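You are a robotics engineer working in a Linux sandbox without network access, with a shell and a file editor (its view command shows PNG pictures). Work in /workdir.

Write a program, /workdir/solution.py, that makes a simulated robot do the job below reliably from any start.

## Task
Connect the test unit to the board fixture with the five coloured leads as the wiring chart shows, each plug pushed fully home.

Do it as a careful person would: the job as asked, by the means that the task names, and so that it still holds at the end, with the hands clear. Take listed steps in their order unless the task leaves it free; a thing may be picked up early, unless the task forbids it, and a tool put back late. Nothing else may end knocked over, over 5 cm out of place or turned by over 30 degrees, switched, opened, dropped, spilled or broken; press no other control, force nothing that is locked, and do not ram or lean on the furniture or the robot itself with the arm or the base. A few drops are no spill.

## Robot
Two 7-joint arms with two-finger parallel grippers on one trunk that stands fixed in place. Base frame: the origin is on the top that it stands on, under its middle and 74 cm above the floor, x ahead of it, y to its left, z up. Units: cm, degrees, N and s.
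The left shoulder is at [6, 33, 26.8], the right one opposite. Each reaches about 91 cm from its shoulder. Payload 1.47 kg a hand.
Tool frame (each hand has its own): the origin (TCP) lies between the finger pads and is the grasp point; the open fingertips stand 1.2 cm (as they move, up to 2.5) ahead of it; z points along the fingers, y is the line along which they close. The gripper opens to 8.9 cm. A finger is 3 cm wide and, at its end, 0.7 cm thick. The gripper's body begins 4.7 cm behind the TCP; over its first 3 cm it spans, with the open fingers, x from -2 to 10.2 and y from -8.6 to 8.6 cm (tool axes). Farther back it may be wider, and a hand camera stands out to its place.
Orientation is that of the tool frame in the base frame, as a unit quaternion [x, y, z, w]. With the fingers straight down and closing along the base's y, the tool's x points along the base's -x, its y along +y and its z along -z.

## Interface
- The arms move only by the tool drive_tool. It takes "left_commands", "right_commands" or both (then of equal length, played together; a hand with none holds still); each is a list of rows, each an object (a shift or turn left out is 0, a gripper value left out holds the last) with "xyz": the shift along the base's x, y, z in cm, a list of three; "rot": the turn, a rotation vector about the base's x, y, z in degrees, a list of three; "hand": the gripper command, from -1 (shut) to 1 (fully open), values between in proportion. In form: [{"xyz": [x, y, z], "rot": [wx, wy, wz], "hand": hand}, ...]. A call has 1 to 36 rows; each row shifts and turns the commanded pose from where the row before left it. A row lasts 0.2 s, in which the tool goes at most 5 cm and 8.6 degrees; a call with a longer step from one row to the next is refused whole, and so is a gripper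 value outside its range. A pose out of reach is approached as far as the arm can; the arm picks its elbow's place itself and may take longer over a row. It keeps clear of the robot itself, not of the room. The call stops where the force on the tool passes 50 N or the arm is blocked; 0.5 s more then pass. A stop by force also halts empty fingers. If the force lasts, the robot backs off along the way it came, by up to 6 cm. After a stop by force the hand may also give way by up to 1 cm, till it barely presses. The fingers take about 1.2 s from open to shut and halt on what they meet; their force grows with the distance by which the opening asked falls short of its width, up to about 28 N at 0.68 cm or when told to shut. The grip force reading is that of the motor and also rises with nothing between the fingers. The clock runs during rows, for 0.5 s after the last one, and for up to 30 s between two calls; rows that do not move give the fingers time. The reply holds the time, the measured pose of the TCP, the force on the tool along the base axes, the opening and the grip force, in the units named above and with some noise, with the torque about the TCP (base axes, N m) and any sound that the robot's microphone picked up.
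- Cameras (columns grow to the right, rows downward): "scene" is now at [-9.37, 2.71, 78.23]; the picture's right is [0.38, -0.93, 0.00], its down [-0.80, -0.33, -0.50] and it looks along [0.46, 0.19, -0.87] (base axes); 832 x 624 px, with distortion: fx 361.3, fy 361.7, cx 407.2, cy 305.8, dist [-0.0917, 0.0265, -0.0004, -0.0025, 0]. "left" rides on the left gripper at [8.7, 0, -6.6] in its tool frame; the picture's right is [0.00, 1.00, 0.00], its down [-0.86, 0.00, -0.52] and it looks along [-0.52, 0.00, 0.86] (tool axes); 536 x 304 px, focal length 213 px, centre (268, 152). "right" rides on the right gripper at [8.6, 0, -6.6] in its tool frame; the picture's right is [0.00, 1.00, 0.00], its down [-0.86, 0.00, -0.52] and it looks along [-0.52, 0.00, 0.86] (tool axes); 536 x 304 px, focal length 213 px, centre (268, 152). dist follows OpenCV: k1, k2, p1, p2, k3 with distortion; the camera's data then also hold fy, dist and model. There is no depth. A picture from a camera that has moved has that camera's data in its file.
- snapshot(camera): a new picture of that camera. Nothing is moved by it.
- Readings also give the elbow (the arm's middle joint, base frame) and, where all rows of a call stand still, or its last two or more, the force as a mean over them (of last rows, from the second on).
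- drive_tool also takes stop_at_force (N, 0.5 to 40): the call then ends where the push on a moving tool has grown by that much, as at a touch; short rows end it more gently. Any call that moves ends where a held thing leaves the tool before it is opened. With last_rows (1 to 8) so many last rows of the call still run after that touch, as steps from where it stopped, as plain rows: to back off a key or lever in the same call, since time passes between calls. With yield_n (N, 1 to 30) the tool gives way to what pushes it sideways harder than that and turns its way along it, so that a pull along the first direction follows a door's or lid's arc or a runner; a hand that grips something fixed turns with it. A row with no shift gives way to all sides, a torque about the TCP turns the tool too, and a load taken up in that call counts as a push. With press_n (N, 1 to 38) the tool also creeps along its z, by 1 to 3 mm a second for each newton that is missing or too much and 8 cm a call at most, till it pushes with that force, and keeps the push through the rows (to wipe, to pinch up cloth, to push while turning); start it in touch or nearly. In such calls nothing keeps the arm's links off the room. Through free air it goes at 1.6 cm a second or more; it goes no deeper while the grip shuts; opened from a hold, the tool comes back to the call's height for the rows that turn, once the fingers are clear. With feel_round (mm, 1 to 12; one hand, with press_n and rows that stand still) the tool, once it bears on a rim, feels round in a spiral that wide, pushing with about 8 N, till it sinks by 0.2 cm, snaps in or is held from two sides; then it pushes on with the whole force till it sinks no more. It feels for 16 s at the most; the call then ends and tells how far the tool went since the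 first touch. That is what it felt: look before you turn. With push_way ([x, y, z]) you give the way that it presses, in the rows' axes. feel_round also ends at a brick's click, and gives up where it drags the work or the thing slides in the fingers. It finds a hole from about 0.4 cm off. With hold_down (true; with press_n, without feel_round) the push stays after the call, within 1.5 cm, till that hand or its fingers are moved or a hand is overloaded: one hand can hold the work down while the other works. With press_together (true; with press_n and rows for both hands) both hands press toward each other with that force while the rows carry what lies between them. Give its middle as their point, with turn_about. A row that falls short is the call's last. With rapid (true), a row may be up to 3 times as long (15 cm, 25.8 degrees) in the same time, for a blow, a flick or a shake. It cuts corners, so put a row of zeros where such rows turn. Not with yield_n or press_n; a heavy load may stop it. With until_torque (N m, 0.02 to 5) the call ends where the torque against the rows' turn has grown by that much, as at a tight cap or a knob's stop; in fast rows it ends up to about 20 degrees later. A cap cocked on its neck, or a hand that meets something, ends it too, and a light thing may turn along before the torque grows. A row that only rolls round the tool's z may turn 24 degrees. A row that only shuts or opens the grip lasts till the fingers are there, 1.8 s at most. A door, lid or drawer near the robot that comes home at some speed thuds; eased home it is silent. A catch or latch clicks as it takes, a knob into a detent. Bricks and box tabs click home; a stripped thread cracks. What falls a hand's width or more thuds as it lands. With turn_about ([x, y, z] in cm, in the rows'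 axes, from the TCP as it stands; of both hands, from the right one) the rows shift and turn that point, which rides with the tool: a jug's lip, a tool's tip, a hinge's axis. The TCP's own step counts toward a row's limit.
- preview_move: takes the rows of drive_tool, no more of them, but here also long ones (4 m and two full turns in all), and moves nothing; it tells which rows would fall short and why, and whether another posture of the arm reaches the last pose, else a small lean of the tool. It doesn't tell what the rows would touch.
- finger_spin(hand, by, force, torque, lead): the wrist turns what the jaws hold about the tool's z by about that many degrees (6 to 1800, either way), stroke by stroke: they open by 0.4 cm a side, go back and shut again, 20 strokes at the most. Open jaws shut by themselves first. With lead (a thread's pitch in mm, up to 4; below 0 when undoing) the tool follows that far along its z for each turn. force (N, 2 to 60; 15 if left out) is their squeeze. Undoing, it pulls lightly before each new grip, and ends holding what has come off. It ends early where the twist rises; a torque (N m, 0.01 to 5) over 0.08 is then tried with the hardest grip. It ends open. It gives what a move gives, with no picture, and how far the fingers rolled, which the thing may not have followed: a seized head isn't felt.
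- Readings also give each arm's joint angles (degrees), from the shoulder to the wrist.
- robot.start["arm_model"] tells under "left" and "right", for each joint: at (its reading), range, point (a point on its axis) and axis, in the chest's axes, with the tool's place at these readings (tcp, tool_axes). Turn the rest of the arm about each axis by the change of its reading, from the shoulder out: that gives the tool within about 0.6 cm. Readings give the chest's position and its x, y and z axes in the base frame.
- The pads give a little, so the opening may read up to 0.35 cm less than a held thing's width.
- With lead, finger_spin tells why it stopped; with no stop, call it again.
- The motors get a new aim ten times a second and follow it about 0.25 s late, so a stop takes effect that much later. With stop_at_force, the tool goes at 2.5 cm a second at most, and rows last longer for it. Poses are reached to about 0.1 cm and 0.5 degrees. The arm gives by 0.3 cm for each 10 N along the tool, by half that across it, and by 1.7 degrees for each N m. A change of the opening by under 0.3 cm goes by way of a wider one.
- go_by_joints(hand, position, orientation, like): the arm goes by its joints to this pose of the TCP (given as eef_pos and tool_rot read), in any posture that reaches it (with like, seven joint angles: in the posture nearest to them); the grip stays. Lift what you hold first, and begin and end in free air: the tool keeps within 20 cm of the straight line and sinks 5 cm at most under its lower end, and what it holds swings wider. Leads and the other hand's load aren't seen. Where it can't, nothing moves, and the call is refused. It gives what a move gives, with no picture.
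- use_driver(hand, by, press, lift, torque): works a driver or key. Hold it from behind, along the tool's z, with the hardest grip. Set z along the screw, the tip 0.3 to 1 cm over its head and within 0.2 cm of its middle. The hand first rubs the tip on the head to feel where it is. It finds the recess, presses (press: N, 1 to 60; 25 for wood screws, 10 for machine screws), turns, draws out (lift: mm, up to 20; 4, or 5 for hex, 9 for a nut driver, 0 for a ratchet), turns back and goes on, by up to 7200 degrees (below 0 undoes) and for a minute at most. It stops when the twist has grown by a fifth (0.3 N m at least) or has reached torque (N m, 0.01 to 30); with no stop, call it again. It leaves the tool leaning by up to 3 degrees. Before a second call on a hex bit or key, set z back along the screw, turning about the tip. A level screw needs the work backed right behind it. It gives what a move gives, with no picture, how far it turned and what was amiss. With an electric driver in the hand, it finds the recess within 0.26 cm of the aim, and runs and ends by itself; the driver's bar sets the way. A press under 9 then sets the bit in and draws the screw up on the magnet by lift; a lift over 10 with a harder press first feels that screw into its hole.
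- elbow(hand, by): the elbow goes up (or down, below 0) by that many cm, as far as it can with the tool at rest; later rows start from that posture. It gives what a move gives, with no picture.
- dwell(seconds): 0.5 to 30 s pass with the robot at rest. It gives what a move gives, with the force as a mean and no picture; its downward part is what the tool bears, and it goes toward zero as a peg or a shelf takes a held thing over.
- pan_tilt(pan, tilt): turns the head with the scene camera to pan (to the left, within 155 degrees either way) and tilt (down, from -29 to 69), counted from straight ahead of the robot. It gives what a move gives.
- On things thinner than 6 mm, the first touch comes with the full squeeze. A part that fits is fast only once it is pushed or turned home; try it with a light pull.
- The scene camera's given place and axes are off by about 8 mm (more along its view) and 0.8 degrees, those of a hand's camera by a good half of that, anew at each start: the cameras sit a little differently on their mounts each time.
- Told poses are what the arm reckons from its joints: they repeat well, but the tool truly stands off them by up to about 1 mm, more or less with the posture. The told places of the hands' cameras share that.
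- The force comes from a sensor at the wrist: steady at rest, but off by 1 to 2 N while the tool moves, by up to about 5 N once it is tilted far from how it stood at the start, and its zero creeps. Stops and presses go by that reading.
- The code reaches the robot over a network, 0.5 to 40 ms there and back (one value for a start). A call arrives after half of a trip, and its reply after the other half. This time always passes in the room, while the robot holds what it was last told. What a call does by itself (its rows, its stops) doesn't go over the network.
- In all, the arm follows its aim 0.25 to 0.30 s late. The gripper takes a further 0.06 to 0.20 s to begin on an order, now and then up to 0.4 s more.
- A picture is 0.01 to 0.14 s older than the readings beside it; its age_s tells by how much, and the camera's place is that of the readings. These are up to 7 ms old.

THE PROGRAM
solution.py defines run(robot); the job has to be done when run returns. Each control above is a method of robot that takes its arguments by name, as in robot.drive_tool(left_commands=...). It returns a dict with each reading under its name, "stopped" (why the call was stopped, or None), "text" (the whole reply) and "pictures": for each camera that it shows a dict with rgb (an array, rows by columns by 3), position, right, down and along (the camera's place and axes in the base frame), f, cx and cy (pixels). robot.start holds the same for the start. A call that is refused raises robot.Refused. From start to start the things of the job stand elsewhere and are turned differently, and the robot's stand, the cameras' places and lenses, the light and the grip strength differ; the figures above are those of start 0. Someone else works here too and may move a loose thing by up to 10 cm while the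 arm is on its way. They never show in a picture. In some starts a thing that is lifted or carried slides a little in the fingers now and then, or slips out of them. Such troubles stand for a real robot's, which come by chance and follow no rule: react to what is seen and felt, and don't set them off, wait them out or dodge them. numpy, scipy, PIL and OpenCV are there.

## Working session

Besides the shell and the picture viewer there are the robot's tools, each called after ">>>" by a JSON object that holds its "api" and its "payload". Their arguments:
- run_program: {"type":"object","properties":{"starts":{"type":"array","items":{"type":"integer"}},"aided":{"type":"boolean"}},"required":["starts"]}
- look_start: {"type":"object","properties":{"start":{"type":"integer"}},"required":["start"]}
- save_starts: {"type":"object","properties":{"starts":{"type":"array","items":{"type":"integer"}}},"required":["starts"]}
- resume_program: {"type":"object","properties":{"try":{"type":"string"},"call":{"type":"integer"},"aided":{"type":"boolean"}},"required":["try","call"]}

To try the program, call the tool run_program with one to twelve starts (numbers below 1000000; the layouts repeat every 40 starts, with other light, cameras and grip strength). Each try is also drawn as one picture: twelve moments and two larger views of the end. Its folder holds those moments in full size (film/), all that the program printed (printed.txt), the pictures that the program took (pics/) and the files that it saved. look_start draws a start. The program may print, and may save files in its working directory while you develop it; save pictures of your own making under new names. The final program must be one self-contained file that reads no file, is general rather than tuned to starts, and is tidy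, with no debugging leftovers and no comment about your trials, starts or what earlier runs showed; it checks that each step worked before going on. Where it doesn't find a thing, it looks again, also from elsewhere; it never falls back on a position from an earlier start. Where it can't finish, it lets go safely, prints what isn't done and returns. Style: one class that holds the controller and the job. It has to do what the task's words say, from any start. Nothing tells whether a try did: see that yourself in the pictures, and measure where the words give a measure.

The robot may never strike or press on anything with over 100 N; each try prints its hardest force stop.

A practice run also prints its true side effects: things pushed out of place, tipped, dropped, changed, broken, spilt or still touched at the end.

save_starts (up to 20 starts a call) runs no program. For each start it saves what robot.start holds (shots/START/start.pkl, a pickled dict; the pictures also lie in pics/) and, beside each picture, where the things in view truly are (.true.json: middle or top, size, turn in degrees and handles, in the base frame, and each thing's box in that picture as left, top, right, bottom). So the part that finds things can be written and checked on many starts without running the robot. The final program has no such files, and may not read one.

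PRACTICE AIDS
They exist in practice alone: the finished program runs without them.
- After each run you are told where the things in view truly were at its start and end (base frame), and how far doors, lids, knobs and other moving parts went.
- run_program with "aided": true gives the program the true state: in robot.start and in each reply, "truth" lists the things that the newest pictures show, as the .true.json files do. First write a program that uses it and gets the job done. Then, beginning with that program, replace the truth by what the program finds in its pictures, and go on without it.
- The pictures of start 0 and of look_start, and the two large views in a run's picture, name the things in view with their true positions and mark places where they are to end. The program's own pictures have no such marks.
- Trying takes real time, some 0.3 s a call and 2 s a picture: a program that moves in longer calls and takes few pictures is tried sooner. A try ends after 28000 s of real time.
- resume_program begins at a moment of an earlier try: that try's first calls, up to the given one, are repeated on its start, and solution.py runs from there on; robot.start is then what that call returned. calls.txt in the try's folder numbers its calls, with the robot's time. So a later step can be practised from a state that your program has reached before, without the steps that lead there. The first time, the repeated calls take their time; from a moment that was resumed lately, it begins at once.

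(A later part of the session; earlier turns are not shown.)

>>> {"api": "run_program", "payload": {"starts": [686,687,682,695,706,668,669,671,673,678]}}

```text
start 686: the program ran to its end; ended at 554 s after 312 calls; force stops 0; side effects: none; picture: runs/055_start686/film.png
truly, at the start (base frame, cm): yellow test lead middle [47.7, 13.6, 0.3]; yellow plug middle [31.3, -4.3, 0.7], turned 48.0 degrees; yellow plug middle [64.0, 31.4, 0.7], turned 38.0 degrees; red test lead middle [32.4, -2.5, 0.3]; red plug middle [12.7, -16.5, 0.7], turned 36.0 degrees; red plug middle [52.3, 11.4, 0.7], turned 9.0 degrees; green test lead middle [40.8, 30.2, 0.3]; green plug middle [27.2, 10.6, 0.7], turned 67.0 degrees; green plug middle [57.0, 48.0, 0.7], turned -155.0 degrees; black test lead middle [32.3, 10.3, 0.3]; black plug middle [15.3, -6.8, 0.7], turned 26.0 degrees; black plug middle [49.4, 27.5, 0.7], turned 51.0 degrees; blue test lead middle [35.5, 22.2, 0.3]; blue plug middle [16.8, 6.8, 0.7], turned 37.0 degrees; blue plug middle [54.2, 37.5, 0.7], turned 44.0 degrees
truly, at the end (base frame, cm): yellow test lead middle [35.0, 11.2, 1.8]; yellow plug middle [19.4, 12.4, 4.0], turned -177.0 degrees; yellow plug middle [34.4, 27.4, 4.0], turned 33.0 degrees; red test lead middle [30.8, 7.9, 2.1]; red plug middle [13.9, 7.1, 4.0], turned -38.0 degrees; red plug middle [31.6, 24.8, 4.0], turned 62.0 degrees; green test lead middle [41.5, 18.7, 1.8]; green plug middle [24.7, 17.9, 4.0], turned -2.0 degrees; green plug middle [39.7, 32.9, 4.0], turned 169.0 degrees; black test lead middle [34.4, 12.5, 1.9]; black plug middle [16.6, 9.8, 4.0], turned -80.0 degrees; black plug middle [37.0, 30.2, 4.0], turned -71.0 degrees; blue test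 lead middle [39.6, 17.6, 1.9]; blue plug middle [22.0, 15.2, 4.0], turned -133.0 degrees; blue plug middle [42.4, 35.5, 4.0], turned -119.0 degrees

start 687: the program ran to its end; ended at 529 s after 286 calls; force stops 0; side effects: none; picture: runs/055_start687/film.png
truly, at the start (base frame, cm): yellow test lead middle [50.3, 17.1, 0.3]; yellow plug middle [33.2, -0.1, 0.7], turned 88.0 degrees; yellow plug middle [67.4, 34.2, 0.7], turned 29.0 degrees; red test lead middle [39.3, 0.7, 0.3]; red plug middle [22.2, -16.4, 0.7], turned 40.0 degrees; red plug middle [56.4, 17.9, 0.7], turned 5.0 degrees; green test lead middle [33.6, 16.7, 0.4]; green plug middle [22.4, -4.6, 0.7], turned 113.0 degrees; green plug middle [46.0, 37.4, 0.7], turned 24.0 degrees; black test lead middle [31.0, 10.5, 0.3]; black plug middle [13.4, -5.6, 0.7], turned 21.0 degrees; black plug middle [48.3, 27.2, 0.7], turned 42.0 degrees; blue test lead middle [36.7, 20.8, 0.3]; blue plug middle [18.7, 5.0, 0.7], turned 8.0 degrees; blue plug middle [54.5, 37.1, 0.7], turned 39.0 degrees; wiring chart middle [41.6, 69.7, 13.3], turned 27.0 degrees
truly, at the end (base frame, cm): yellow test lead middle [34.9, 11.2, 1.9]; yellow plug middle [19.3, 12.5, 4.0], turned -135.0 degrees; yellow plug middle [34.3, 27.5, 4.0], turned 102.0 degrees; red test lead middle [30.9, 7.9, 2.1]; red plug middle [13.9, 7.1, 4.0], turned 40.0 degrees; red plug middle [31.6, 24.8, 4.0], turned 16.0 degrees; green test lead middle [40.7, 17.2, 1.8]; green plug middle [24.7, 17.9, 4.0], turned -128.0 degrees; green plug middle [39.7, 32.9, 4.0], turned -92.0 degrees; black test lead middle [34.3, 12.4, 2.0]; black plug middle [16.6, 9.8, 4.0], turned -123.0 degrees; black plug middle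 [37.0, 30.2, 4.0], turned 37.0 degrees; blue test lead middle [39.7, 17.9, 1.8]; blue plug middle [22.0, 15.2, 4.0], turned -136.0 degrees; blue plug middle [42.4, 35.5, 4.0], turned 116.0 degrees

start 682: the program ran to its end; ended at 583 s after 328 calls; force stops 0; side effects: none; picture: runs/055_start682/film.png
truly, at the start (base frame, cm): yellow test lead middle [44.8, 26.6, 0.3]; yellow plug middle [24.0, 14.2, 0.7], turned 30.0 degrees; yellow plug middle [65.5, 39.2, 0.7], turned -45.0 degrees; red test lead middle [34.6, 6.1, 0.4]; red plug middle [18.7, -11.8, 0.7], turned -9.0 degrees; red plug middle [53.0, 21.7, 0.7], turned -178.0 degrees; green test lead middle [38.7, 9.3, 0.3]; green plug middle [24.6, -10.3, 0.7], turned 70.0 degrees; green plug middle [53.2, 28.7, 0.7], turned 65.0 degrees; black test lead middle [33.3, 11.9, 0.3]; black plug middle [18.1, -7.0, 0.7], turned -73.0 degrees; black plug middle [47.8, 31.3, 0.7], turned 55.0 degrees; blue test lead middle [33.8, 23.4, 0.3]; blue plug middle [18.4, 4.8, 0.7], turned 1.0 degrees; blue plug middle [49.2, 42.1, 0.7], turned 58.0 degrees; wiring chart middle [40.9, 74.2, 13.3], turned 34.0 degrees
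truly, at the end (base frame, cm): yellow test lead middle [36.4, 14.2, 1.9]; yellow plug middle [19.3, 12.5, 4.0], turned 72.0 degrees; yellow plug middle [34.3, 27.5, 4.0], turned 160.0 degrees; red test lead middle [30.8, 8.0, 1.8]; red plug middle [13.9, 7.1, 4.0], turned -40.0 degrees; red plug middle [31.7, 24.7, 4.0], turned -48.0 degrees; green test lead middle [39.3, 15.9, 2.1]; green plug middle [24.7, 17.9, 4.0], turned -50.0 degrees; green plug middle [39.7, 32.9, 4.0], turned -129.0 degrees; black test lead middle [34.5, 12.6, 2.0]; black plug middle [16.6, 9.8, 4.0], turned -119.0 degrees; black plug middle [37.0, 30.2, 4.0], turned -107.0 degrees; blue test lead middle [39.4, 17.5, 1.8]; blue plug middle [22.0, 15.2, 4.0], turned -128.0 degrees; blue plug middle [42.5, 35.5, 4.0], turned -116.0 degrees

start 695: the program ran to its end; ended at 649 s after 362 calls; force stops 0; side effects: none; picture: runs/055_start695/film.png
truly, at the start (base frame, cm): yellow test lead middle [44.1, 6.2, 0.3]; yellow plug middle [25.5, -9.3, 0.7], turned 83.0 degrees; yellow plug middle [62.6, 21.7, 0.7], turned 23.0 degrees; red test lead middle [35.3, 6.7, 0.3]; red plug middle [16.3, -8.3, 0.7], turned 33.0 degrees; red plug middle [54.3, 21.7, 0.7], turned -2.0 degrees; green test lead middle [42.0, 24.3, 0.3]; green plug middle [21.9, 11.0, 0.7], turned -109.0 degrees; green plug middle [61.7, 38.3, 0.7], turned 23.0 degrees; black test lead middle [26.8, 11.6, 0.3]; black plug middle [8.4, -4.0, 0.7], turned -7.0 degrees; black plug middle [44.2, 28.4, 0.7], turned 50.0 degrees; blue test lead middle [34.4, 21.5, 0.5]; blue plug middle [16.8, 4.9, 0.9], turned -42.0 degrees; blue plug middle [52.4, 37.3, 0.7], turned 104.0 degrees; wiring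 chart middle [40.6, 72.0, 13.3], turned 21.0 degrees
truly, at the end (base frame, cm): yellow test lead middle [35.1, 11.4, 1.9]; yellow plug middle [19.3, 12.5, 4.0], turned -89.0 degrees; yellow plug middle [34.3, 27.5, 4.0], turned -127.0 degrees; red test lead middle [30.6, 7.8, 1.8]; red plug middle [13.9, 7.1, 4.0], turned 43.0 degrees; red plug middle [31.6, 24.8, 4.0], turned 43.0 degrees; green test lead middle [41.7, 18.7, 1.8]; green plug middle [24.7, 17.9, 4.0], turned 50.0 degrees; green plug middle [39.7, 32.8, 4.0], turned -172.0 degrees; black test lead middle [34.5, 12.6, 1.9]; black plug middle [16.6, 9.8, 4.0], turned -58.0 degrees; black plug middle [37.0, 30.1, 4.0], turned -16.0 degrees; blue test lead middle [39.6, 17.6, 1.9]; blue plug middle [22.0, 15.2, 4.0], turned -164.0 degrees; blue plug middle [42.4, 35.5, 4.0], turned 44.0 degrees

start 706: the program ran to its end; ended at 558 s after 301 calls; force stops 0; side effects: none; picture: runs/055_start706/film.png
truly, at the start (base frame, cm): yellow test lead middle [52.2, 18.2, 0.3]; yellow plug middle [34.6, 1.5, 0.7], turned 99.0 degrees; yellow plug middle [69.7, 34.8, 0.7], turned 18.0 degrees; red test lead middle [41.2, 10.0, 0.3]; red plug middle [23.9, -6.9, 0.7], turned -97.0 degrees; red plug middle [58.9, 26.6, 0.7], turned -91.0 degrees; green test lead middle [49.9, 23.3, 0.3]; green plug middle [31.5, 7.7, 0.7], turned 28.0 degrees; green plug middle [68.4, 39.0, 0.7], turned 39.0 degrees; black test lead middle [28.2, 20.9, 0.3]; black plug middle [10.0, 4.9, 0.7], turned -22.0 degrees; black plug middle [46.2, 37.1, 0.7], turned 168.0 degrees; blue test lead middle [40.0, 27.8, 0.3]; blue plug middle [21.1, 12.7, 0.7], turned 11.0 degrees; blue plug middle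 [58.8, 43.1, 0.7], turned 42.0 degrees; wiring chart middle [49.3, 78.1, 13.3], turned 38.0 degrees
truly, at the end (base frame, cm): yellow test lead middle [42.0, 18.3, 2.0]; yellow plug middle [26.4, 19.6, 4.0], turned 42.0 degrees; yellow plug middle [41.4, 34.6, 4.0], turned 136.0 degrees; red test lead middle [37.8, 15.0, 1.9]; red plug middle [21.0, 14.2, 4.0], turned -36.0 degrees; red plug middle [38.7, 31.9, 4.0], turned 56.0 degrees; green test lead middle [48.5, 25.1, 1.9]; green plug middle [31.8, 24.9, 4.0], turned -174.0 degrees; green plug middle [46.8, 39.9, 4.0], turned 157.0 degrees; black test lead middle [41.4, 19.6, 1.8]; black plug middle [23.7, 16.9, 4.0], turned -134.0 degrees; black plug middle [44.1, 37.3, 4.0], turned 169.0 degrees; blue test lead middle [46.6, 24.7, 1.9]; blue plug middle [29.1, 22.3, 4.0], turned 126.0 degrees; blue plug middle [49.5, 42.6, 4.0], turned 175.0 degrees

start 668: the program ran to its end; ended at 507 s after 273 calls; force stops 0; side effects: none; picture: runs/055_start668/film.png
truly, at the start (base frame, cm): yellow test lead middle [49.9, 10.3, 0.3]; yellow plug middle [33.6, -7.6, 0.7], turned 91.0 degrees; yellow plug middle [66.2, 28.2, 0.7], turned 31.0 degrees; red test lead middle [38.2, 4.3, 0.3]; red plug middle [22.9, -14.4, 0.7], turned 46.0 degrees; red plug middle [53.6, 23.0, 0.7], turned 11.0 degrees; green test lead middle [42.0, 11.2, 0.3]; green plug middle [26.8, -7.6, 0.7], turned 38.0 degrees; green plug middle [57.3, 30.0, 0.7], turned 50.0 degrees; black test lead middle [37.0, 14.4, 0.3]; black plug middle [20.9, -3.6, 0.7], turned 29.0 degrees; black plug middle [53.0, 32.6, 0.7], turned 54.0 degrees; blue test lead middle [33.7, 21.9, 0.3]; blue plug middle [17.6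, 3.9, 0.7], turned 20.0 degrees; blue plug middle [49.8, 40.0, 0.7], turned 51.0 degrees; wiring chart middle [43.0, 76.6, 13.3], turned 38.0 degrees
truly, at the end (base frame, cm): yellow test lead middle [38.4, 14.6, 2.1]; yellow plug middle [22.9, 16.0, 4.0], turned -130.0 degrees; yellow plug middle [37.9, 31.0, 4.0], turned 131.0 degrees; red test lead middle [34.4, 11.6, 1.9]; red plug middle [17.5, 10.7, 4.0], turned -85.0 degrees; red plug middle [35.2, 28.3, 4.0], turned -32.0 degrees; green test lead middle [44.4, 20.8, 1.8]; green plug middle [28.2, 21.4, 4.0], turned -99.0 degrees; green plug middle [43.2, 36.4, 4.0], turned 41.0 degrees; black test lead middle [38.0, 16.1, 1.9]; black plug middle [20.2, 13.4, 4.0], turned -128.0 degrees; black plug middle [40.5, 33.7, 4.0], turned 46.0 degrees; blue test lead middle [43.1, 21.3, 1.8]; blue plug middle [25.5, 18.7, 4.0], turned -139.0 degrees; blue plug middle [45.9, 39.1, 4.0], turned -136.0 degrees

start 669: the program ran to its end; ended at 569 s after 314 calls; force stops 0; side effects: none; picture: runs/055_start669/film.png
truly, at the start (base frame, cm): yellow test lead middle [48.6, 18.6, 0.4]; yellow plug middle [36.5, -2.3, 0.7], turned 110.0 degrees; yellow plug middle [61.3, 39.2, 0.7], turned -57.0 degrees; red test lead middle [29.3, 3.0, 0.3]; red plug middle [13.9, -15.6, 0.7], turned 45.0 degrees; red plug middle [44.9, 21.5, 0.7], turned 10.0 degrees; green test lead middle [41.5, 7.1, 0.3]; green plug middle [26.7, -11.9, 0.7], turned 36.0 degrees; green plug middle [56.3, 26.0, 0.7], turned 60.0 degrees; black test lead middle [26.8, 16.2, 0.4]; black plug middle [10.0, -1.2, 0.7], turned 5.0 degrees; black plug middle [44.2, 33.0, 0.7], turned 58.0 degrees; blue test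 lead middle [33.9, 24.0, 0.4]; blue plug middle [18.6, 5.3, 0.7], turned 92.0 degrees; blue plug middle [49.1, 42.7, 0.7], turned -22.0 degrees; wiring chart middle [37.4, 73.6, 13.3], turned 30.0 degrees
truly, at the end (base frame, cm): yellow test lead middle [35.3, 11.7, 2.1]; yellow plug middle [19.3, 12.5, 4.0], turned -27.0 degrees; yellow plug middle [34.4, 27.4, 4.0], turned -134.0 degrees; red test lead middle [30.4, 7.7, 1.8]; red plug middle [13.9, 7.1, 4.0], turned 10.0 degrees; red plug middle [31.7, 24.7, 4.0], turned 30.0 degrees; green test lead middle [39.3, 16.5, 1.8]; green plug middle [24.7, 17.9, 4.0], turned -133.0 degrees; green plug middle [39.7, 32.9, 4.0], turned -123.0 degrees; black test lead middle [34.3, 12.5, 1.8]; black plug middle [16.6, 9.8, 4.0], turned -135.0 degrees; black plug middle [37.0, 30.2, 4.0], turned -140.0 degrees; blue test lead middle [39.8, 17.9, 1.8]; blue plug middle [22.0, 15.2, 4.0], turned -136.0 degrees; blue plug middle [42.4, 35.5, 4.0], turned -140.0 degrees

start 671: the program ran to its end; ended at 573 s after 311 calls; force stops 0; side effects: none; picture: runs/055_start671/film.png
truly, at the start (base frame, cm): yellow test lead middle [48.8, 9.5, 0.3]; yellow plug middle [30.8, -6.8, 0.7], turned 70.0 degrees; yellow plug middle [66.7, 25.7, 0.7], turned 19.0 degrees; red test lead middle [36.1, 0.9, 0.4]; red plug middle [16.7, -13.5, 0.7], turned -17.0 degrees; red plug middle [56.5, 13.7, 0.7], turned 27.0 degrees; green test lead middle [40.7, 15.9, 0.3]; green plug middle [23.2, -0.9, 0.7], turned 31.0 degrees; green plug middle [58.3, 32.6, 0.7], turned 43.0 degrees; black test lead middle [27.4, 7.4, 0.3]; black plug middle [9.9, -9.2, 0.7], turned 25.0 degrees; black plug middle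 [45.0, 24.1, 0.7], turned 49.0 degrees; blue test lead middle [36.2, 20.3, 0.3]; blue plug middle [18.4, 3.9, 0.7], turned 15.0 degrees; blue plug middle [54.0, 36.8, 0.7], turned 46.0 degrees; wiring chart middle [39.0, 64.3, 13.3], turned 19.0 degrees
truly, at the end (base frame, cm): yellow test lead middle [34.1, 10.7, 2.1]; yellow plug middle [19.3, 12.5, 4.0], turned -152.0 degrees; yellow plug middle [34.3, 27.5, 4.0], turned -178.0 degrees; red test lead middle [31.5, 8.6, 2.2]; red plug middle [13.9, 7.1, 4.0], turned -122.0 degrees; red plug middle [31.6, 24.8, 4.0], turned 32.0 degrees; green test lead middle [40.8, 17.2, 1.8]; green plug middle [24.7, 17.9, 4.0], turned -138.0 degrees; green plug middle [39.7, 32.8, 4.0], turned 164.0 degrees; black test lead middle [34.5, 12.5, 1.8]; black plug middle [16.6, 9.8, 4.0], turned -102.0 degrees; black plug middle [37.1, 30.1, 4.0], turned -2.0 degrees; blue test lead middle [39.4, 17.7, 1.8]; blue plug middle [22.0, 15.2, 4.0], turned -134.0 degrees; blue plug middle [42.4, 35.5, 4.0], turned 133.0 degrees

start 673: the program ran to its end; ended at 555 s after 309 calls; force stops 0; side effects: none; picture: runs/055_start673/film.png
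truly, at the start (base frame, cm): yellow test lead middle [38.2, 2.7, 0.3]; yellow plug middle [21.7, -15.0, 0.7], turned 90.0 degrees; yellow plug middle [54.7, 20.4, 0.7], turned 30.0 degrees; red test lead middle [42.8, 12.9, 0.3]; red plug middle [25.5, -4.0, 0.7], turned 39.0 degrees; red plug middle [60.2, 29.7, 0.7], turned 4.0 degrees; green test lead middle [33.8, 9.1, 0.3]; green plug middle [17.1, -8.4, 0.7], turned 34.0 degrees; green plug middle [50.5, 26.6, 0.7], turned 45.0 degrees; black test lead middle [23.4, 14.6, 0.3]; black plug middle [6.6, -2.8, 0.7], turned 27.0 degrees; black plug middle [40.2, 32.1, 0.7], turned 52.0 degrees; blue test lead middle [33.7, 22.2, 0.3]; blue plug middle [16.0, 5.7, 0.7], turned 16.0 degrees; blue plug middle [51.2, 38.8, 0.7], turned 46.0 degrees; wiring chart middle [36.3, 70.7, 13.3], turned 27.0 degrees
truly, at the end (base frame, cm): yellow test lead middle [34.1, 11.1, 2.2]; yellow plug middle [19.3, 12.5, 4.0], turned -136.0 degrees; yellow plug middle [34.3, 27.5, 4.0], turned 88.0 degrees; red test lead middle [30.9, 8.5, 1.8]; red plug middle [14.0, 7.1, 4.0], turned 85.0 degrees; red plug middle [31.6, 24.8, 4.0], turned 90.0 degrees; green test lead middle [40.3, 16.7, 1.9]; green plug middle [24.7, 17.9, 4.0], turned -81.0 degrees; green plug middle [39.7, 32.8, 4.0], turned 5.0 degrees; black test lead middle [34.1, 12.3, 1.8]; black plug middle [16.6, 9.8, 4.0], turned -129.0 degrees; black plug middle [37.0, 30.1, 4.0], turned -49.0 degrees; blue test lead middle [39.6, 17.7, 1.8]; blue plug middle [22.0, 15.2, 4.0], turned -136.0 degrees; blue plug middle [42.4, 35.5, 4.0], turned -123.0 degrees

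start 678: the program ran to its end; ended at 606 s after 321 calls; force stops 0; side effects: none; picture: runs/055_start678/film.png
truly, at the start (base frame, cm): yellow test lead middle [53.0, 17.4, 0.3]; yellow plug middle [36.8, -0.5, 0.7], turned 91.0 degrees; yellow plug middle [69.3, 35.3, 0.7], turned 31.0 degrees; red test lead middle [44.6, 14.4, 0.3]; red plug middle [28.0, -3.1, 0.7], turned 41.0 degrees; red plug middle [61.4, 31.9, 0.7], turned 6.0 degrees; green test lead middle [43.9, 28.0, 0.3]; green plug middle [23.9, 14.6, 0.7], turned 21.0 degrees; green plug middle [64.5, 40.4, 0.7], turned 25.0 degrees; black test lead middle [27.0, 20.1, 0.3]; black plug middle [9.2, 3.8, 0.7], turned 30.0 degrees; black plug middle [44.9, 36.5, 0.7], turned 45.0 degrees; blue test lead middle [48.1, 28.6, 0.4]; blue plug middle [30.9, 14.0, 0.7], turned 70.0 degrees; blue plug middle [61.4, 48.0, 0.7], turned 144.0 degrees; wiring chart middle [49.5, 77.4, 13.3], turned 40.0 degrees
truly, at the end (base frame, cm): yellow test lead middle [42.0, 18.3, 2.0]; yellow plug middle [26.4, 19.6, 4.0], turned -55.0 degrees; yellow plug middle [41.4, 34.5, 4.0], turned 138.0 degrees; red test lead middle [37.9, 15.0, 1.9]; red plug middle [21.0, 14.2, 4.0], turned -35.0 degrees; red plug middle [38.7, 31.8, 4.0], turned 17.0 degrees; green test lead middle [48.4, 25.1, 1.9]; green plug middle [31.8, 24.9, 4.0], turned -136.0 degrees; green plug middle [46.8, 39.9, 4.0], turned 177.0 degrees; black test lead middle [41.3, 19.4, 1.8]; black plug middle [23.7, 16.9, 4.0], turned -146.0 degrees; black plug middle [44.1, 37.2, 4.0], turned 107.0 degrees; blue test lead middle [46.8, 24.8, 2.0]; blue plug middle [29.1, 22.3, 4.0], turned -145.0 degrees; blue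 plug middle [49.4, 42.6, 4.0], turned -145.0 degrees
```

```bash
cd /workdir && cp dev/final_v4.py solution.py; python3 dev/sl.py 055 | cut -c1-170
```

```text
== 668 
END 10 507.1
(10 plain)
== 669 
144 H black1 [21.5 4.5] L (0, 0, 18) NO[-0.04 0.16 0.31] rocked True -0.0
190 H blue1 [28.4 1.4] L (0, 0, 13) NO[-0.01 -0.12 0.28] rocked True -6.6
238 H red1 [11.7 17.1] L  NO[-0.03 0.05 0.12] rocked True -4.6
466 H red0 [-34.6 17.1] R (0, 14, 0)
479 H red0 [-34.5 17.3] L  put down at [-24.2 18.7 3.]
517 H red0 [-26.5 18.3] R  flattened 0.13 1.29 snap
END 10 568.7
(6 plain)
== 671 
328 H red1 [13.4 25.] L  NO[0.03 0.2 0.14] rocked True -3.4
419 H yellow1 [22.9 25.] L  NO[0.03 0.3 0.15] rocked True -3.0
466 H red0 [-34.5 17.9] R (0, 14, 0)
479 H red0 [-34.5 17.9] L  put down at [-24.2 18.8 2.9]
518 H red0 [-25.1 19.] R  flattened 0.05 1.28 snap
END 10 572.6
(7 plain)
== 673 
51 SWEEP black 1 [15.9 2.1] left [10.5 2.4 2.6] -36.0 50.7
381 H yellow0 [-30. 22.4] R (0, 14, 0)
431 PULL yellow 1 [21.1 20.2] left [14.7 21.4] [13.6 15.6]
461 H yellow1 [19.5 13.2] L  NO[0.02 0.57 0.19] rocked True 3.4
END 10 555.1
(9 plain)
== 678 
50 SWEEP black 1 [12.3 2.4] left [7.5 2.4 2.6] -36.0 50.1
272 H black1 [14.6 9.6] L  NO[-0.04 1.15 0.42] put down at [17.8 16.4 3.1]
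373 H black1 [19.9 16.2] L  flattened 0.29 1.28 snap
END 10 606.4
(9 plain)
== 682 
51 SWEEP yellow 0 [-7.7 3.4] left [-3. 3.9 2.7] -26.0 51.2
81 H black1 [20.7 8.1] L  NO[0.08 0.19 0.21] rocked True 2.2
257 H green1 [22.6 13.8] L  NO[0.07 0.07 0.23] rocked True -2.3
437 H green0 [-21.9 20.6] R  cu0.79/0.0 snap
482 H red0 [-33. 17.8] R (0, 14, 0)
495 H red0 [-33. 17.9] L  put down at [-24.2 18.8 2.8]
532 H red0 [-25.3 18.3] R  flattened 0.01 1.3 snap
END 10 582.7
(6 plain)
== 686 
186 H green0 [-11.3 7.8] R (0, 0, -8) NO[-0.06 0.23 0.15] rocked True -1.5
235 H blue0 [-17.7 4.2] R (0, 0, -13)
454 H red0 [-33.9 17.7] R (0, 14, 0)
466 H red0 [-33.9 17.7] L  put down at [-24.2 18.8 3.]
504 H red0 [-25.3 18.9] R  flattened 0.05 1.29 snap
END 10 554.4
(8 plain)
== 687 
51 SWEEP green 1 [23.7 2.6] left [19.5 3. 2.7] -26.0 51.4
END 10 529.1
(10 plain)
== 695 
51 SWEEP green 0 [-11.5 4.3] right [-7.5 4.4 2.7] -26.0 50.6
79 H green0 [-11.8 7.7] R 
99 PULL green 0 [-11.8 7.6] left [18.9 10.6] [18.3 16.5]
216 H black0 [-30.8 5.4] L (0, 0, -18) put down at [-29. 18.9 3.]
258 H black1 [16.1 10.2] L  NO[-0.03 -0.16 0.09] rocked True -4.4
344 H red1 [18.5 19.5] L  NO[0.08 0.14 0.11] rocked True -1.5
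526 PULL black 0 [-25.6 19.1] right [-15.5 19.2] [-12.9 16.2]
554 H black0 [-23.1 16.5] R  flattened 0.24 1.27 snap
END 10 649.2
(7 plain)
== 706 
50 SWEEP blue 0 [-20.8 2.4] right [-16.5 2.4 2.6] -36.0 50.5
83 SWEEP black 1 [13.8 2.8] left [9. 2.7 2.6] -36.0 83.3
END 10 557.9
(10 plain)
```

```bash
cd /workdir && cp dev/final_v5.py solution.py && python3 -m py_compile solution.py && wc solution.py && grep -nE "DEV|pickle|open\(|truth|imwrite|\.save\(" solution.py; awk 'length>125' solution.py | wc -l; grep -nE "^class |^def |^import|^from" solution.py
```

```text
 1590  9537 81532 solution.py
0
6:import collections
7:import itertools
9:import cv2
10:import numpy as np
11:from scipy import ndimage
12:from scipy.optimize import least_squares
13:from scipy.spatial.transform import Rotation
43:def unit(v):
47:def wrap(angle):
51:def direction(yaw):
55:def bearing(v):
59:def turn(vector):
63:def turn_between(start, end):
67:def tool_axes(pose):
77:def tool_pose(place, axes, near_heading):
82:def arm_chain(model, joints):
95:def arm_posture(model, place, axes):
115:def corrected(picture, mount):
125:def project(view, points):
139:def in_picture(view, pixels, margin=0):
144:def slide_to_height(view, points, height):
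150:def plane_grid(origin, across, down, xs, ys):
154:def sample(image, pixels):
159:def grey(view):
165:def socket_places(row):
170:def socket_scores(view, middle, yaw, half_width, half_height, step):
185:def find_rows(view, middle, yaw):
205:def socket_pixel(view, place, yaw, reach):
220:def adjust(sightings, mount, rows):
236:def lead_line(view):
267:def tip_ahead(opening):
272:def finger_blocks(opening):
284:def block_corners(block):
288:def hand_points(opening):
304:def raised(pose, height):
310:def block_distance(points, low, high):
315:def finger_mask(view, grow=2):
326:def coverage(rgb, bench_colour, scale):
358:def plug_hulls():
375:def plug_axes(heading, pitch=0.0):
379:def outside_outline(view, middle, axes, pixels, hulls=PLUG_HULLS):
391:def pixels_around(view, middle, axes, margin, usable):
402:def fit_outline(views, colour, placing, start, spread):
427:def lying(x):
431:def fit_lying(view, colour, place, headings):
439:def overlaid(view, plug):
454:def noted(notes, plug):
459:def trailed(end, puller, length):
475:def rays_through(view, pixels):
480:def tinted_bars(view):
502:def chart_rows(view):
535:def writing(view, origin, across, upward, xs, ys):
552:def chart_entries(view):
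562:def socket_labels(view, row):
568:def pair_up(likeness):
574:class LeadJob:
1589:def run(robot):
```

```bash
cd /workdir && sed -n 1,330p solution.py
```

```text
"""Connect the test unit to the board fixture with five leads, as the wiring chart shows.

Lengths are in cm, angles in degrees, forces in N. Bench coordinates are (u, n, z):
u runs along the socket faces, n points out of them, z is up.
"""
import collections
import itertools

import cv2
import numpy as np
from scipy import ndimage
from scipy.optimize import least_squares
from scipy.spatial.transform import Rotation

HANDS = ("right", "left")
BOXES = ("test unit", "board fixture")
COLOURS = ("red", "yellow", "green", "blue", "black")
UP = np.array([0.0, 0.0, 1.0])

# The equipment.
SOCKET_PITCH, SOCKET_HEIGHT, SOCKET_RADIUS = 3.8, 4.0, 0.85
BOX_HALF_WIDTH, BOX_HEIGHT, BOX_DEPTH, BOARD_HEIGHT = 10.4, 8.3, 13.0, 12.5
BENCH_EDGE, FOOT_RADIUS = 28.3, 6.5
BODY_LENGTH, BODY_HALF, PIN_LENGTH, SLEEVE_LENGTH = 3.0, 0.65, 1.4, 1.0
CABLE_RADIUS, LEAD_LENGTH = 0.2, 46.0

# The grid on which the bench top is mapped.
MAP_STEP = 0.15
MAP_U, MAP_N = np.arange(-62, 62, MAP_STEP), np.arange(-5, 32, MAP_STEP)

# The gripper.
FULL_OPENING, TIP_AHEAD, FINGER_HALF = 8.9, 2.5, 1.5
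GRASP_OPENING, GRASP_SETBACK, SAG = 2.2, 0.6, 0.12
CARRY_HEIGHT, HOVER_HEIGHT = 8.8, 12.0
PUSH_FORCE, SNAG_FORCE, SLIDE_FORCE = 18, 10, 5
MOST_STEPS, MOST_PULLS = 48, 4
# The upper arm leans back no further than this, so that the elbow stays off the partition.
LEAN_BACK = -36


# ---------------------------------------------------------------- geometry

def unit(v):
    return np.asarray(v, float) / np.linalg.norm(v)


def wrap(angle):
    return (angle + 180.0) % 360.0 - 180.0


def direction(yaw):
    return np.array([np.cos(np.radians(yaw)), np.sin(np.radians(yaw)), 0.0])


def bearing(v):
    return np.degrees(np.arctan2(v[1], v[0]))


def turn(vector):
    return Rotation.from_rotvec(vector, degrees=True).as_matrix()


def turn_between(start, end):
    return Rotation.from_matrix(end @ start.T).as_rotvec(degrees=True)


def tool_axes(pose):
    """The tool's axes for a pose (x, y, z, heading, pitch, roll).

    The fingers point down and the camera, behind them, looks toward the heading.
    Pitch swings the fingertips toward the heading, roll swings them to its left.
    """
    heading, pitch, roll = pose[3:]
    return Rotation.from_euler("ZXY", [heading, roll, -pitch], degrees=True).as_matrix() * [-1, 1, -1]


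def tool_pose(place, axes, near_heading):
    heading, roll, pitch = Rotation.from_matrix(axes * [-1, 1, -1]).as_euler("ZXY", degrees=True)
    return np.r_[place, near_heading + wrap(heading - near_heading), -pitch, roll]


def arm_chain(model, joints):
    """The tool's place and axes, and each joint's point and axis, in the chest's frame."""
    rotation, shift = np.eye(3), np.zeros(3)
    points, axes = [], []
    for point, axis, change in zip(model["point"], model["axis"], joints - model["at"]):
        points.append(rotation @ point + shift)
        axes.append(rotation @ axis)
        step = cv2.Rodrigues(axis * np.radians(change))[0]
        shift = rotation @ (point - step @ point) + shift
        rotation = rotation @ step
    return rotation @ model["tcp"] + shift, rotation @ model["tool_axes"].T, np.array(points), np.array(axes)


def arm_posture(model, place, axes):
    """Joint angles for a tool pose with the elbow over the line from shoulder to wrist, or None."""
    azimuth = bearing(place - model["point"][0])
    sense = np.sign(model["axis"][0][2])
    joints = np.array([sense * azimuth, 10.0, 0.0, 100.0, 0.0, 70.0, sense * wrap(azimuth - bearing(axes[:, 0]))])
    free = [0, 1, 3, 4, 5, 6]
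    for _ in range(40):
        tcp, now, points, pivots = arm_chain(model, joints)
        error = np.r_[place - tcp, 20 * np.radians(turn_between(now, axes))]
        if np.linalg.norm(error) < 0.02:
            inside = (joints > model["range"][:, 0] + 4) & (joints < model["range"][:, 1] - 4)
            return joints if inside.all() and joints[1] > LEAN_BACK else None
        jacobian = np.hstack([np.cross(pivots, tcp - points), 20 * pivots]).T[:, free]
        step = np.degrees(np.linalg.solve(jacobian.T @ jacobian + np.eye(6), jacobian.T @ error))
        joints[free] += step * min(1.0, 25 / np.abs(step).max())
    return None


# ---------------------------------------------------------------- cameras

def corrected(picture, mount):
    """The picture with its camera shifted, turned and refocused by the seven numbers in mount."""
    told = np.stack([picture["right"], picture["down"], picture["along"]], axis=1)
    scale = 1 + mount[6] / 100
    return {"rgb": picture["rgb"], "told": picture, "at": picture["position"] + told @ mount[:3],
            "axes": told @ turn(mount[3:6]), "dist": picture.get("dist"),
            "focal": np.array([picture["f"], picture.get("fy", picture["f"])]) * scale,
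            "centre": np.array([picture["cx"], picture["cy"]]) - 0.5}


def project(view, points):
    local = (np.asarray(points, float) - view["at"]) @ view["axes"]
    flat = local[..., :2] / np.maximum(local[..., 2:], 1e-3)
    if view["dist"] is not None:
        k1, k2, p1, p2, k3 = view["dist"]
        flat = np.clip(flat, -3, 3)
        x, y = flat[..., 0], flat[..., 1]
        r2 = x * x + y * y
        radial = 1 + r2 * (k1 + r2 * (k2 + r2 * k3))
        flat = np.stack([x * radial + 2 * p1 * x * y + p2 * (r2 + 2 * x * x),
                         y * radial + p1 * (r2 + 2 * y * y) + 2 * p2 * x * y], axis=-1)
    return flat * view["focal"] + view["centre"]


def in_picture(view, pixels, margin=0):
    height, width = view["rgb"].shape[:2]
    return ((pixels >= margin) & (pixels <= np.array([width, height]) - 1 - margin)).all(axis=-1)


def slide_to_height(view, points, height):
    """Move points along their lines of sight to the given height."""
    rays = points - view["at"]
    return view["at"] + rays * ((height - view["at"][2]) / rays[..., 2:])


def plane_grid(origin, across, down, xs, ys):
    return origin + xs[None, :, None] * across + ys[:, None, None] * down


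def sample(image, pixels):
    pixels = np.clip(pixels, -1e4, 1e4).astype(np.float32)
    return cv2.remap(image, pixels[..., 0], pixels[..., 1], cv2.INTER_LINEAR, borderMode=cv2.BORDER_REPLICATE)


def grey(view):
    return cv2.cvtColor(view["rgb"], cv2.COLOR_RGB2GRAY).astype(np.float32)


# ---------------------------------------------------------------- sockets

def socket_places(row):
    """The five socket mouths of a row, given as its middle's x, y, z and the yaw of its line."""
    return row[:3] + np.outer(np.arange(-2, 3) * SOCKET_PITCH, direction(row[3]))


def socket_scores(view, middle, yaw, half_width, half_height, step):
    """How well each point of an upright plane matches a socket's dark disc. Returns points and scores."""
    rim = int(round(1.25 / step))
    wide, high = int(half_width / step) + rim, int(half_height / step) + rim
    points = plane_grid(middle, direction(yaw), UP, np.arange(-wide, wide + 1) * step,
                        np.arange(-high, high + 1) * step)
    pixels = project(view, points)
    patch = np.log(sample(grey(view), pixels) + 8)
    radius = np.hypot(*np.mgrid[-rim:rim + 1, -rim:rim + 1]) * step
    disc = np.clip((radius - SOCKET_RADIUS) / 0.2 + 0.5, 0, 1).astype(np.float32)
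    scores = cv2.matchTemplate(patch, disc, cv2.TM_CCOEFF_NORMED)
    whole = ndimage.minimum_filter(in_picture(view, pixels), 2 * rim + 1)[rim:-rim, rim:-rim]
    return points[rim:-rim, rim:-rim], np.where(whole, scores, 0)


def find_rows(view, middle, yaw):
    """Rows of five sockets near an upright plane, best first."""
    points, scores = socket_scores(view, middle, yaw, 45, 10, 0.1)
    peaks = (scores > 0.62) & (scores == ndimage.maximum_filter(scores, 15))
    spots, merit = slide_to_height(view, points[peaks], SOCKET_HEIGHT), scores[peaks]
    found = []
    for first, last in itertools.combinations(spots, 2):
        if abs(np.linalg.norm(last - first) / (4 * SOCKET_PITCH) - 1) > 0.05:
            continue
        gaps = np.linalg.norm(np.linspace(first, last, 5)[:, None] - spots, axis=2)
        if gaps.min(axis=1).max() < 0.45:
            line = yaw + (bearing(last - first) - yaw + 90) % 180 - 90
            found.append((merit[gaps.argmin(axis=1)].mean(), np.r_[(first + last) / 2, line]))
    rows = []
    for score, row in sorted(found, key=lambda item: -item[0]):
        if score > 0.72 and all(np.linalg.norm(row[:2] - other[:2]) > 1.8 * BOX_HALF_WIDTH for other in rows):
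            rows.append(row)
    return rows


def socket_pixel(view, place, yaw, reach):
    """Where the socket expected at a place shows in the picture, or None if it is hidden."""
    points, scores = socket_scores(view, place, yaw, reach, reach, 0.04)
    i, j = np.unravel_index(scores.argmax(), scores.shape)
    if scores[i, j] < 0.8 or not (0 < i < scores.shape[0] - 1 and 0 < j < scores.shape[1] - 1):
        return None
    top = scores[i - 1:i + 2, j - 1:j + 2]
    if top.min() <= 0:
        return None
    spot = points[i, j].copy()
    for line, way in ((top[:, 1], UP), (top[1], direction(yaw))):
        spot += way * 0.02 * (line[0] - line[2]) / min(line[0] - 2 * line[1] + line[2], -1e-6)
    return project(view, spot)


def adjust(sightings, mount, rows):
    """Fit a hand camera's mounting error and the socket rows to all sightings of the sockets."""
    start = np.r_[mount, np.ravel(rows)]

    def misfit(x):
        now = x[7:].reshape(-1, 4)
        places = np.array([socket_places(row) for row in now])
        errors = [(project(corrected(picture, x[:7]), places[boxes, sockets]) - pixels).ravel() / 0.3
                  for picture, boxes, sockets, pixels in sightings]
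        return np.concatenate(errors + [x[:3] / 0.5, x[3:6] / 0.5, [x[6] / 0.3], (now[:, 2] - SOCKET_HEIGHT) / 0.05,
                                        (x[7:] - start[7:]) / 10])

    fit = least_squares(misfit, start, loss="soft_l1", f_scale=2.0)
    return fit.x[:7], fit.x[7:].reshape(-1, 4)


def lead_line(view):
    """The middle and the yaw of the bundle of leads in the head camera's picture, or None."""
    points = plane_grid(np.array([-20.0, -80.0, 0.3]), np.array([0.0, 1, 0]), np.array([1.0, 0, 0]),
                        np.arange(0, 160, 0.2), np.arange(0, 120, 0.2))
    pixels = project(view, points)
    top = np.log(sample(view["rgb"], pixels).astype(np.float32) + 10)
    tint = top - top.mean(axis=2, keepdims=True)
    ground = cv2.medianBlur(np.clip(tint * 100 + 128, 0, 255).astype(np.uint8), 21)
    stands_out = np.linalg.norm(tint - (ground - 128.0) / 100, axis=2) > 0.2
    labels, _ = ndimage.label(stands_out & in_picture(view, pixels), np.ones((3, 3)))
    strands = []
    for index, box in enumerate(ndimage.find_objects(labels), 1):
        spots = points[box][labels[box] == index]
        if len(spots) < 150:
            continue
        way = np.linalg.svd(spots - spots.mean(axis=0), full_matrices=False)[2][0]
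        length = np.ptp(spots @ way)
        if 25 < length < 70 and len(spots) * 0.04 < 2.2 * length and np.linalg.norm(spots.mean(axis=0)) < 65:
            strands.append((spots.mean(axis=0), way * np.sign(way @ spots.mean(axis=0)), len(spots)))
    if not strands:
        return None
    middles, ways, sizes = (np.array(column) for column in zip(*strands))
    return np.average(middles, axis=0, weights=sizes) * [1, 1, 0], bearing(sizes @ ways)


# ---------------------------------------------------------------- leads and plugs

# Each lead's red, green and blue as multiples of the bench top's.
TINTS = np.array([[1.66, 0.50, 0.43], [1.97, 1.38, 0.34], [0.49, 0.95, 0.51], [0.50, 0.68, 1.15]])


def tip_ahead(opening):
    """How far the fingertips stand ahead of the TCP; they swing on links as they open."""
    return TIP_AHEAD - 5.5 + np.sqrt(5.5 ** 2 - (opening / 2 - 0.83) ** 2)


def finger_blocks(opening):
    """One finger as blocks (x, x, y, y, z, z) in the tool frame."""
    pad, tip = opening / 2, tip_ahead(opening)
    return [(-FINGER_HALF, FINGER_HALF, pad, pad + 0.75, tip - 1.9, tip),
            (-FINGER_HALF, FINGER_HALF, pad, pad + 1.4, tip - 3.9, tip - 1.9),
            (-1.0, 1.0, pad, pad + 2.0, tip - 4.7, tip - 3.9),
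            (-1.0, 1.0, pad, pad + 2.6, tip - 5.4, tip - 4.7),
            (-1.0, 1.0, pad, pad + 3.2, tip - 6.3, tip - 5.4),
            (-1.0, 1.0, pad, pad + 3.8, tip - 7.2, tip - 6.3),
            (-1.0, 1.0, pad + 4.4, pad + 4.85, tip - 7.2, tip - 6.45)]


def block_corners(block):
    return np.array(list(itertools.product(block[0:2], block[2:4], block[4:6])))


def hand_points(opening):
    """Points all over the fingers, the gripper's body, the camera and the motor, in the tool frame."""
    fingers = finger_blocks(opening)
    blocks = fingers + [(x0, x1, -y1, -y0, z0, z1) for x0, x1, y0, y1, z0, z1 in fingers]
    blocks += [(-1, 1, -6.25, 6.25, -7, -4.4), (-2, 3.5, -6, 6, -14, -4.7), (3.5, 10.4, -2.4, 2.4, -10, -4.7),
               (-6, -2, -3, 3, -14, -8.5)]
    edges = [[np.linspace(low, high, int((high - low) / 1.2) + 2) for low, high in np.reshape(block, (3, 2))]
             for block in blocks]
    return np.concatenate([np.stack(np.meshgrid(*edge), axis=-1).reshape(-1, 3) for edge in edges])


HAND_POINTS = {opening: hand_points(opening) for opening in (0, GRASP_OPENING)}
TIP_POINTS = np.array(list(itertools.product(
    np.linspace(-FINGER_HALF, FINGER_HALF, 9), np.linspace(-1, 1, 11) * (GRASP_OPENING / 2 + 0.75), [TIP_AHEAD])))


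def raised(pose, height):
    """The pose drawn back along the fingers until the TCP is at the given height."""
    along = tool_axes(pose)[:, 2]
    return np.r_[pose[:3] + along * (height - pose[2]) / along[2], pose[3:]]


def block_distance(points, low, high):
    beyond = np.maximum(np.array(low) - points, points - np.array(high))
    return np.linalg.norm(np.maximum(beyond, 0), axis=-1) + np.minimum(beyond.max(axis=-1), 0)


def finger_mask(view, grow=2):
    """The pixels of a hand camera's picture that its own fingers cover."""
    mask = np.zeros(view["rgb"].shape[:2], np.uint8)
    place, axes = view["tool"]
    for block in finger_blocks(view["opening"]):
        for side in (1, -1):
            corners = project(view, place + (block_corners(block) * [1, side, 1]) @ axes.T)
            cv2.fillConvexPoly(mask, cv2.convexHull(np.round(corners).astype(np.int32)), 1)
    return cv2.dilate(mask, np.ones((2 * grow + 1,) * 2, np.uint8)) > 0


def coverage(rgb, bench_colour, scale):
    """For each of the five colours, how much of each pixel a lead of that colour covers. Scale is in pixels a cm."""
    ratio = (cv2.GaussianBlur(rgb.astype(np.float32), (0, 0), 0.5) + 4) / (bench_colour + 4).astype(np.float32)
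    level = ratio.mean(axis=2)
    chroma = ratio / level[..., None] - 1
```

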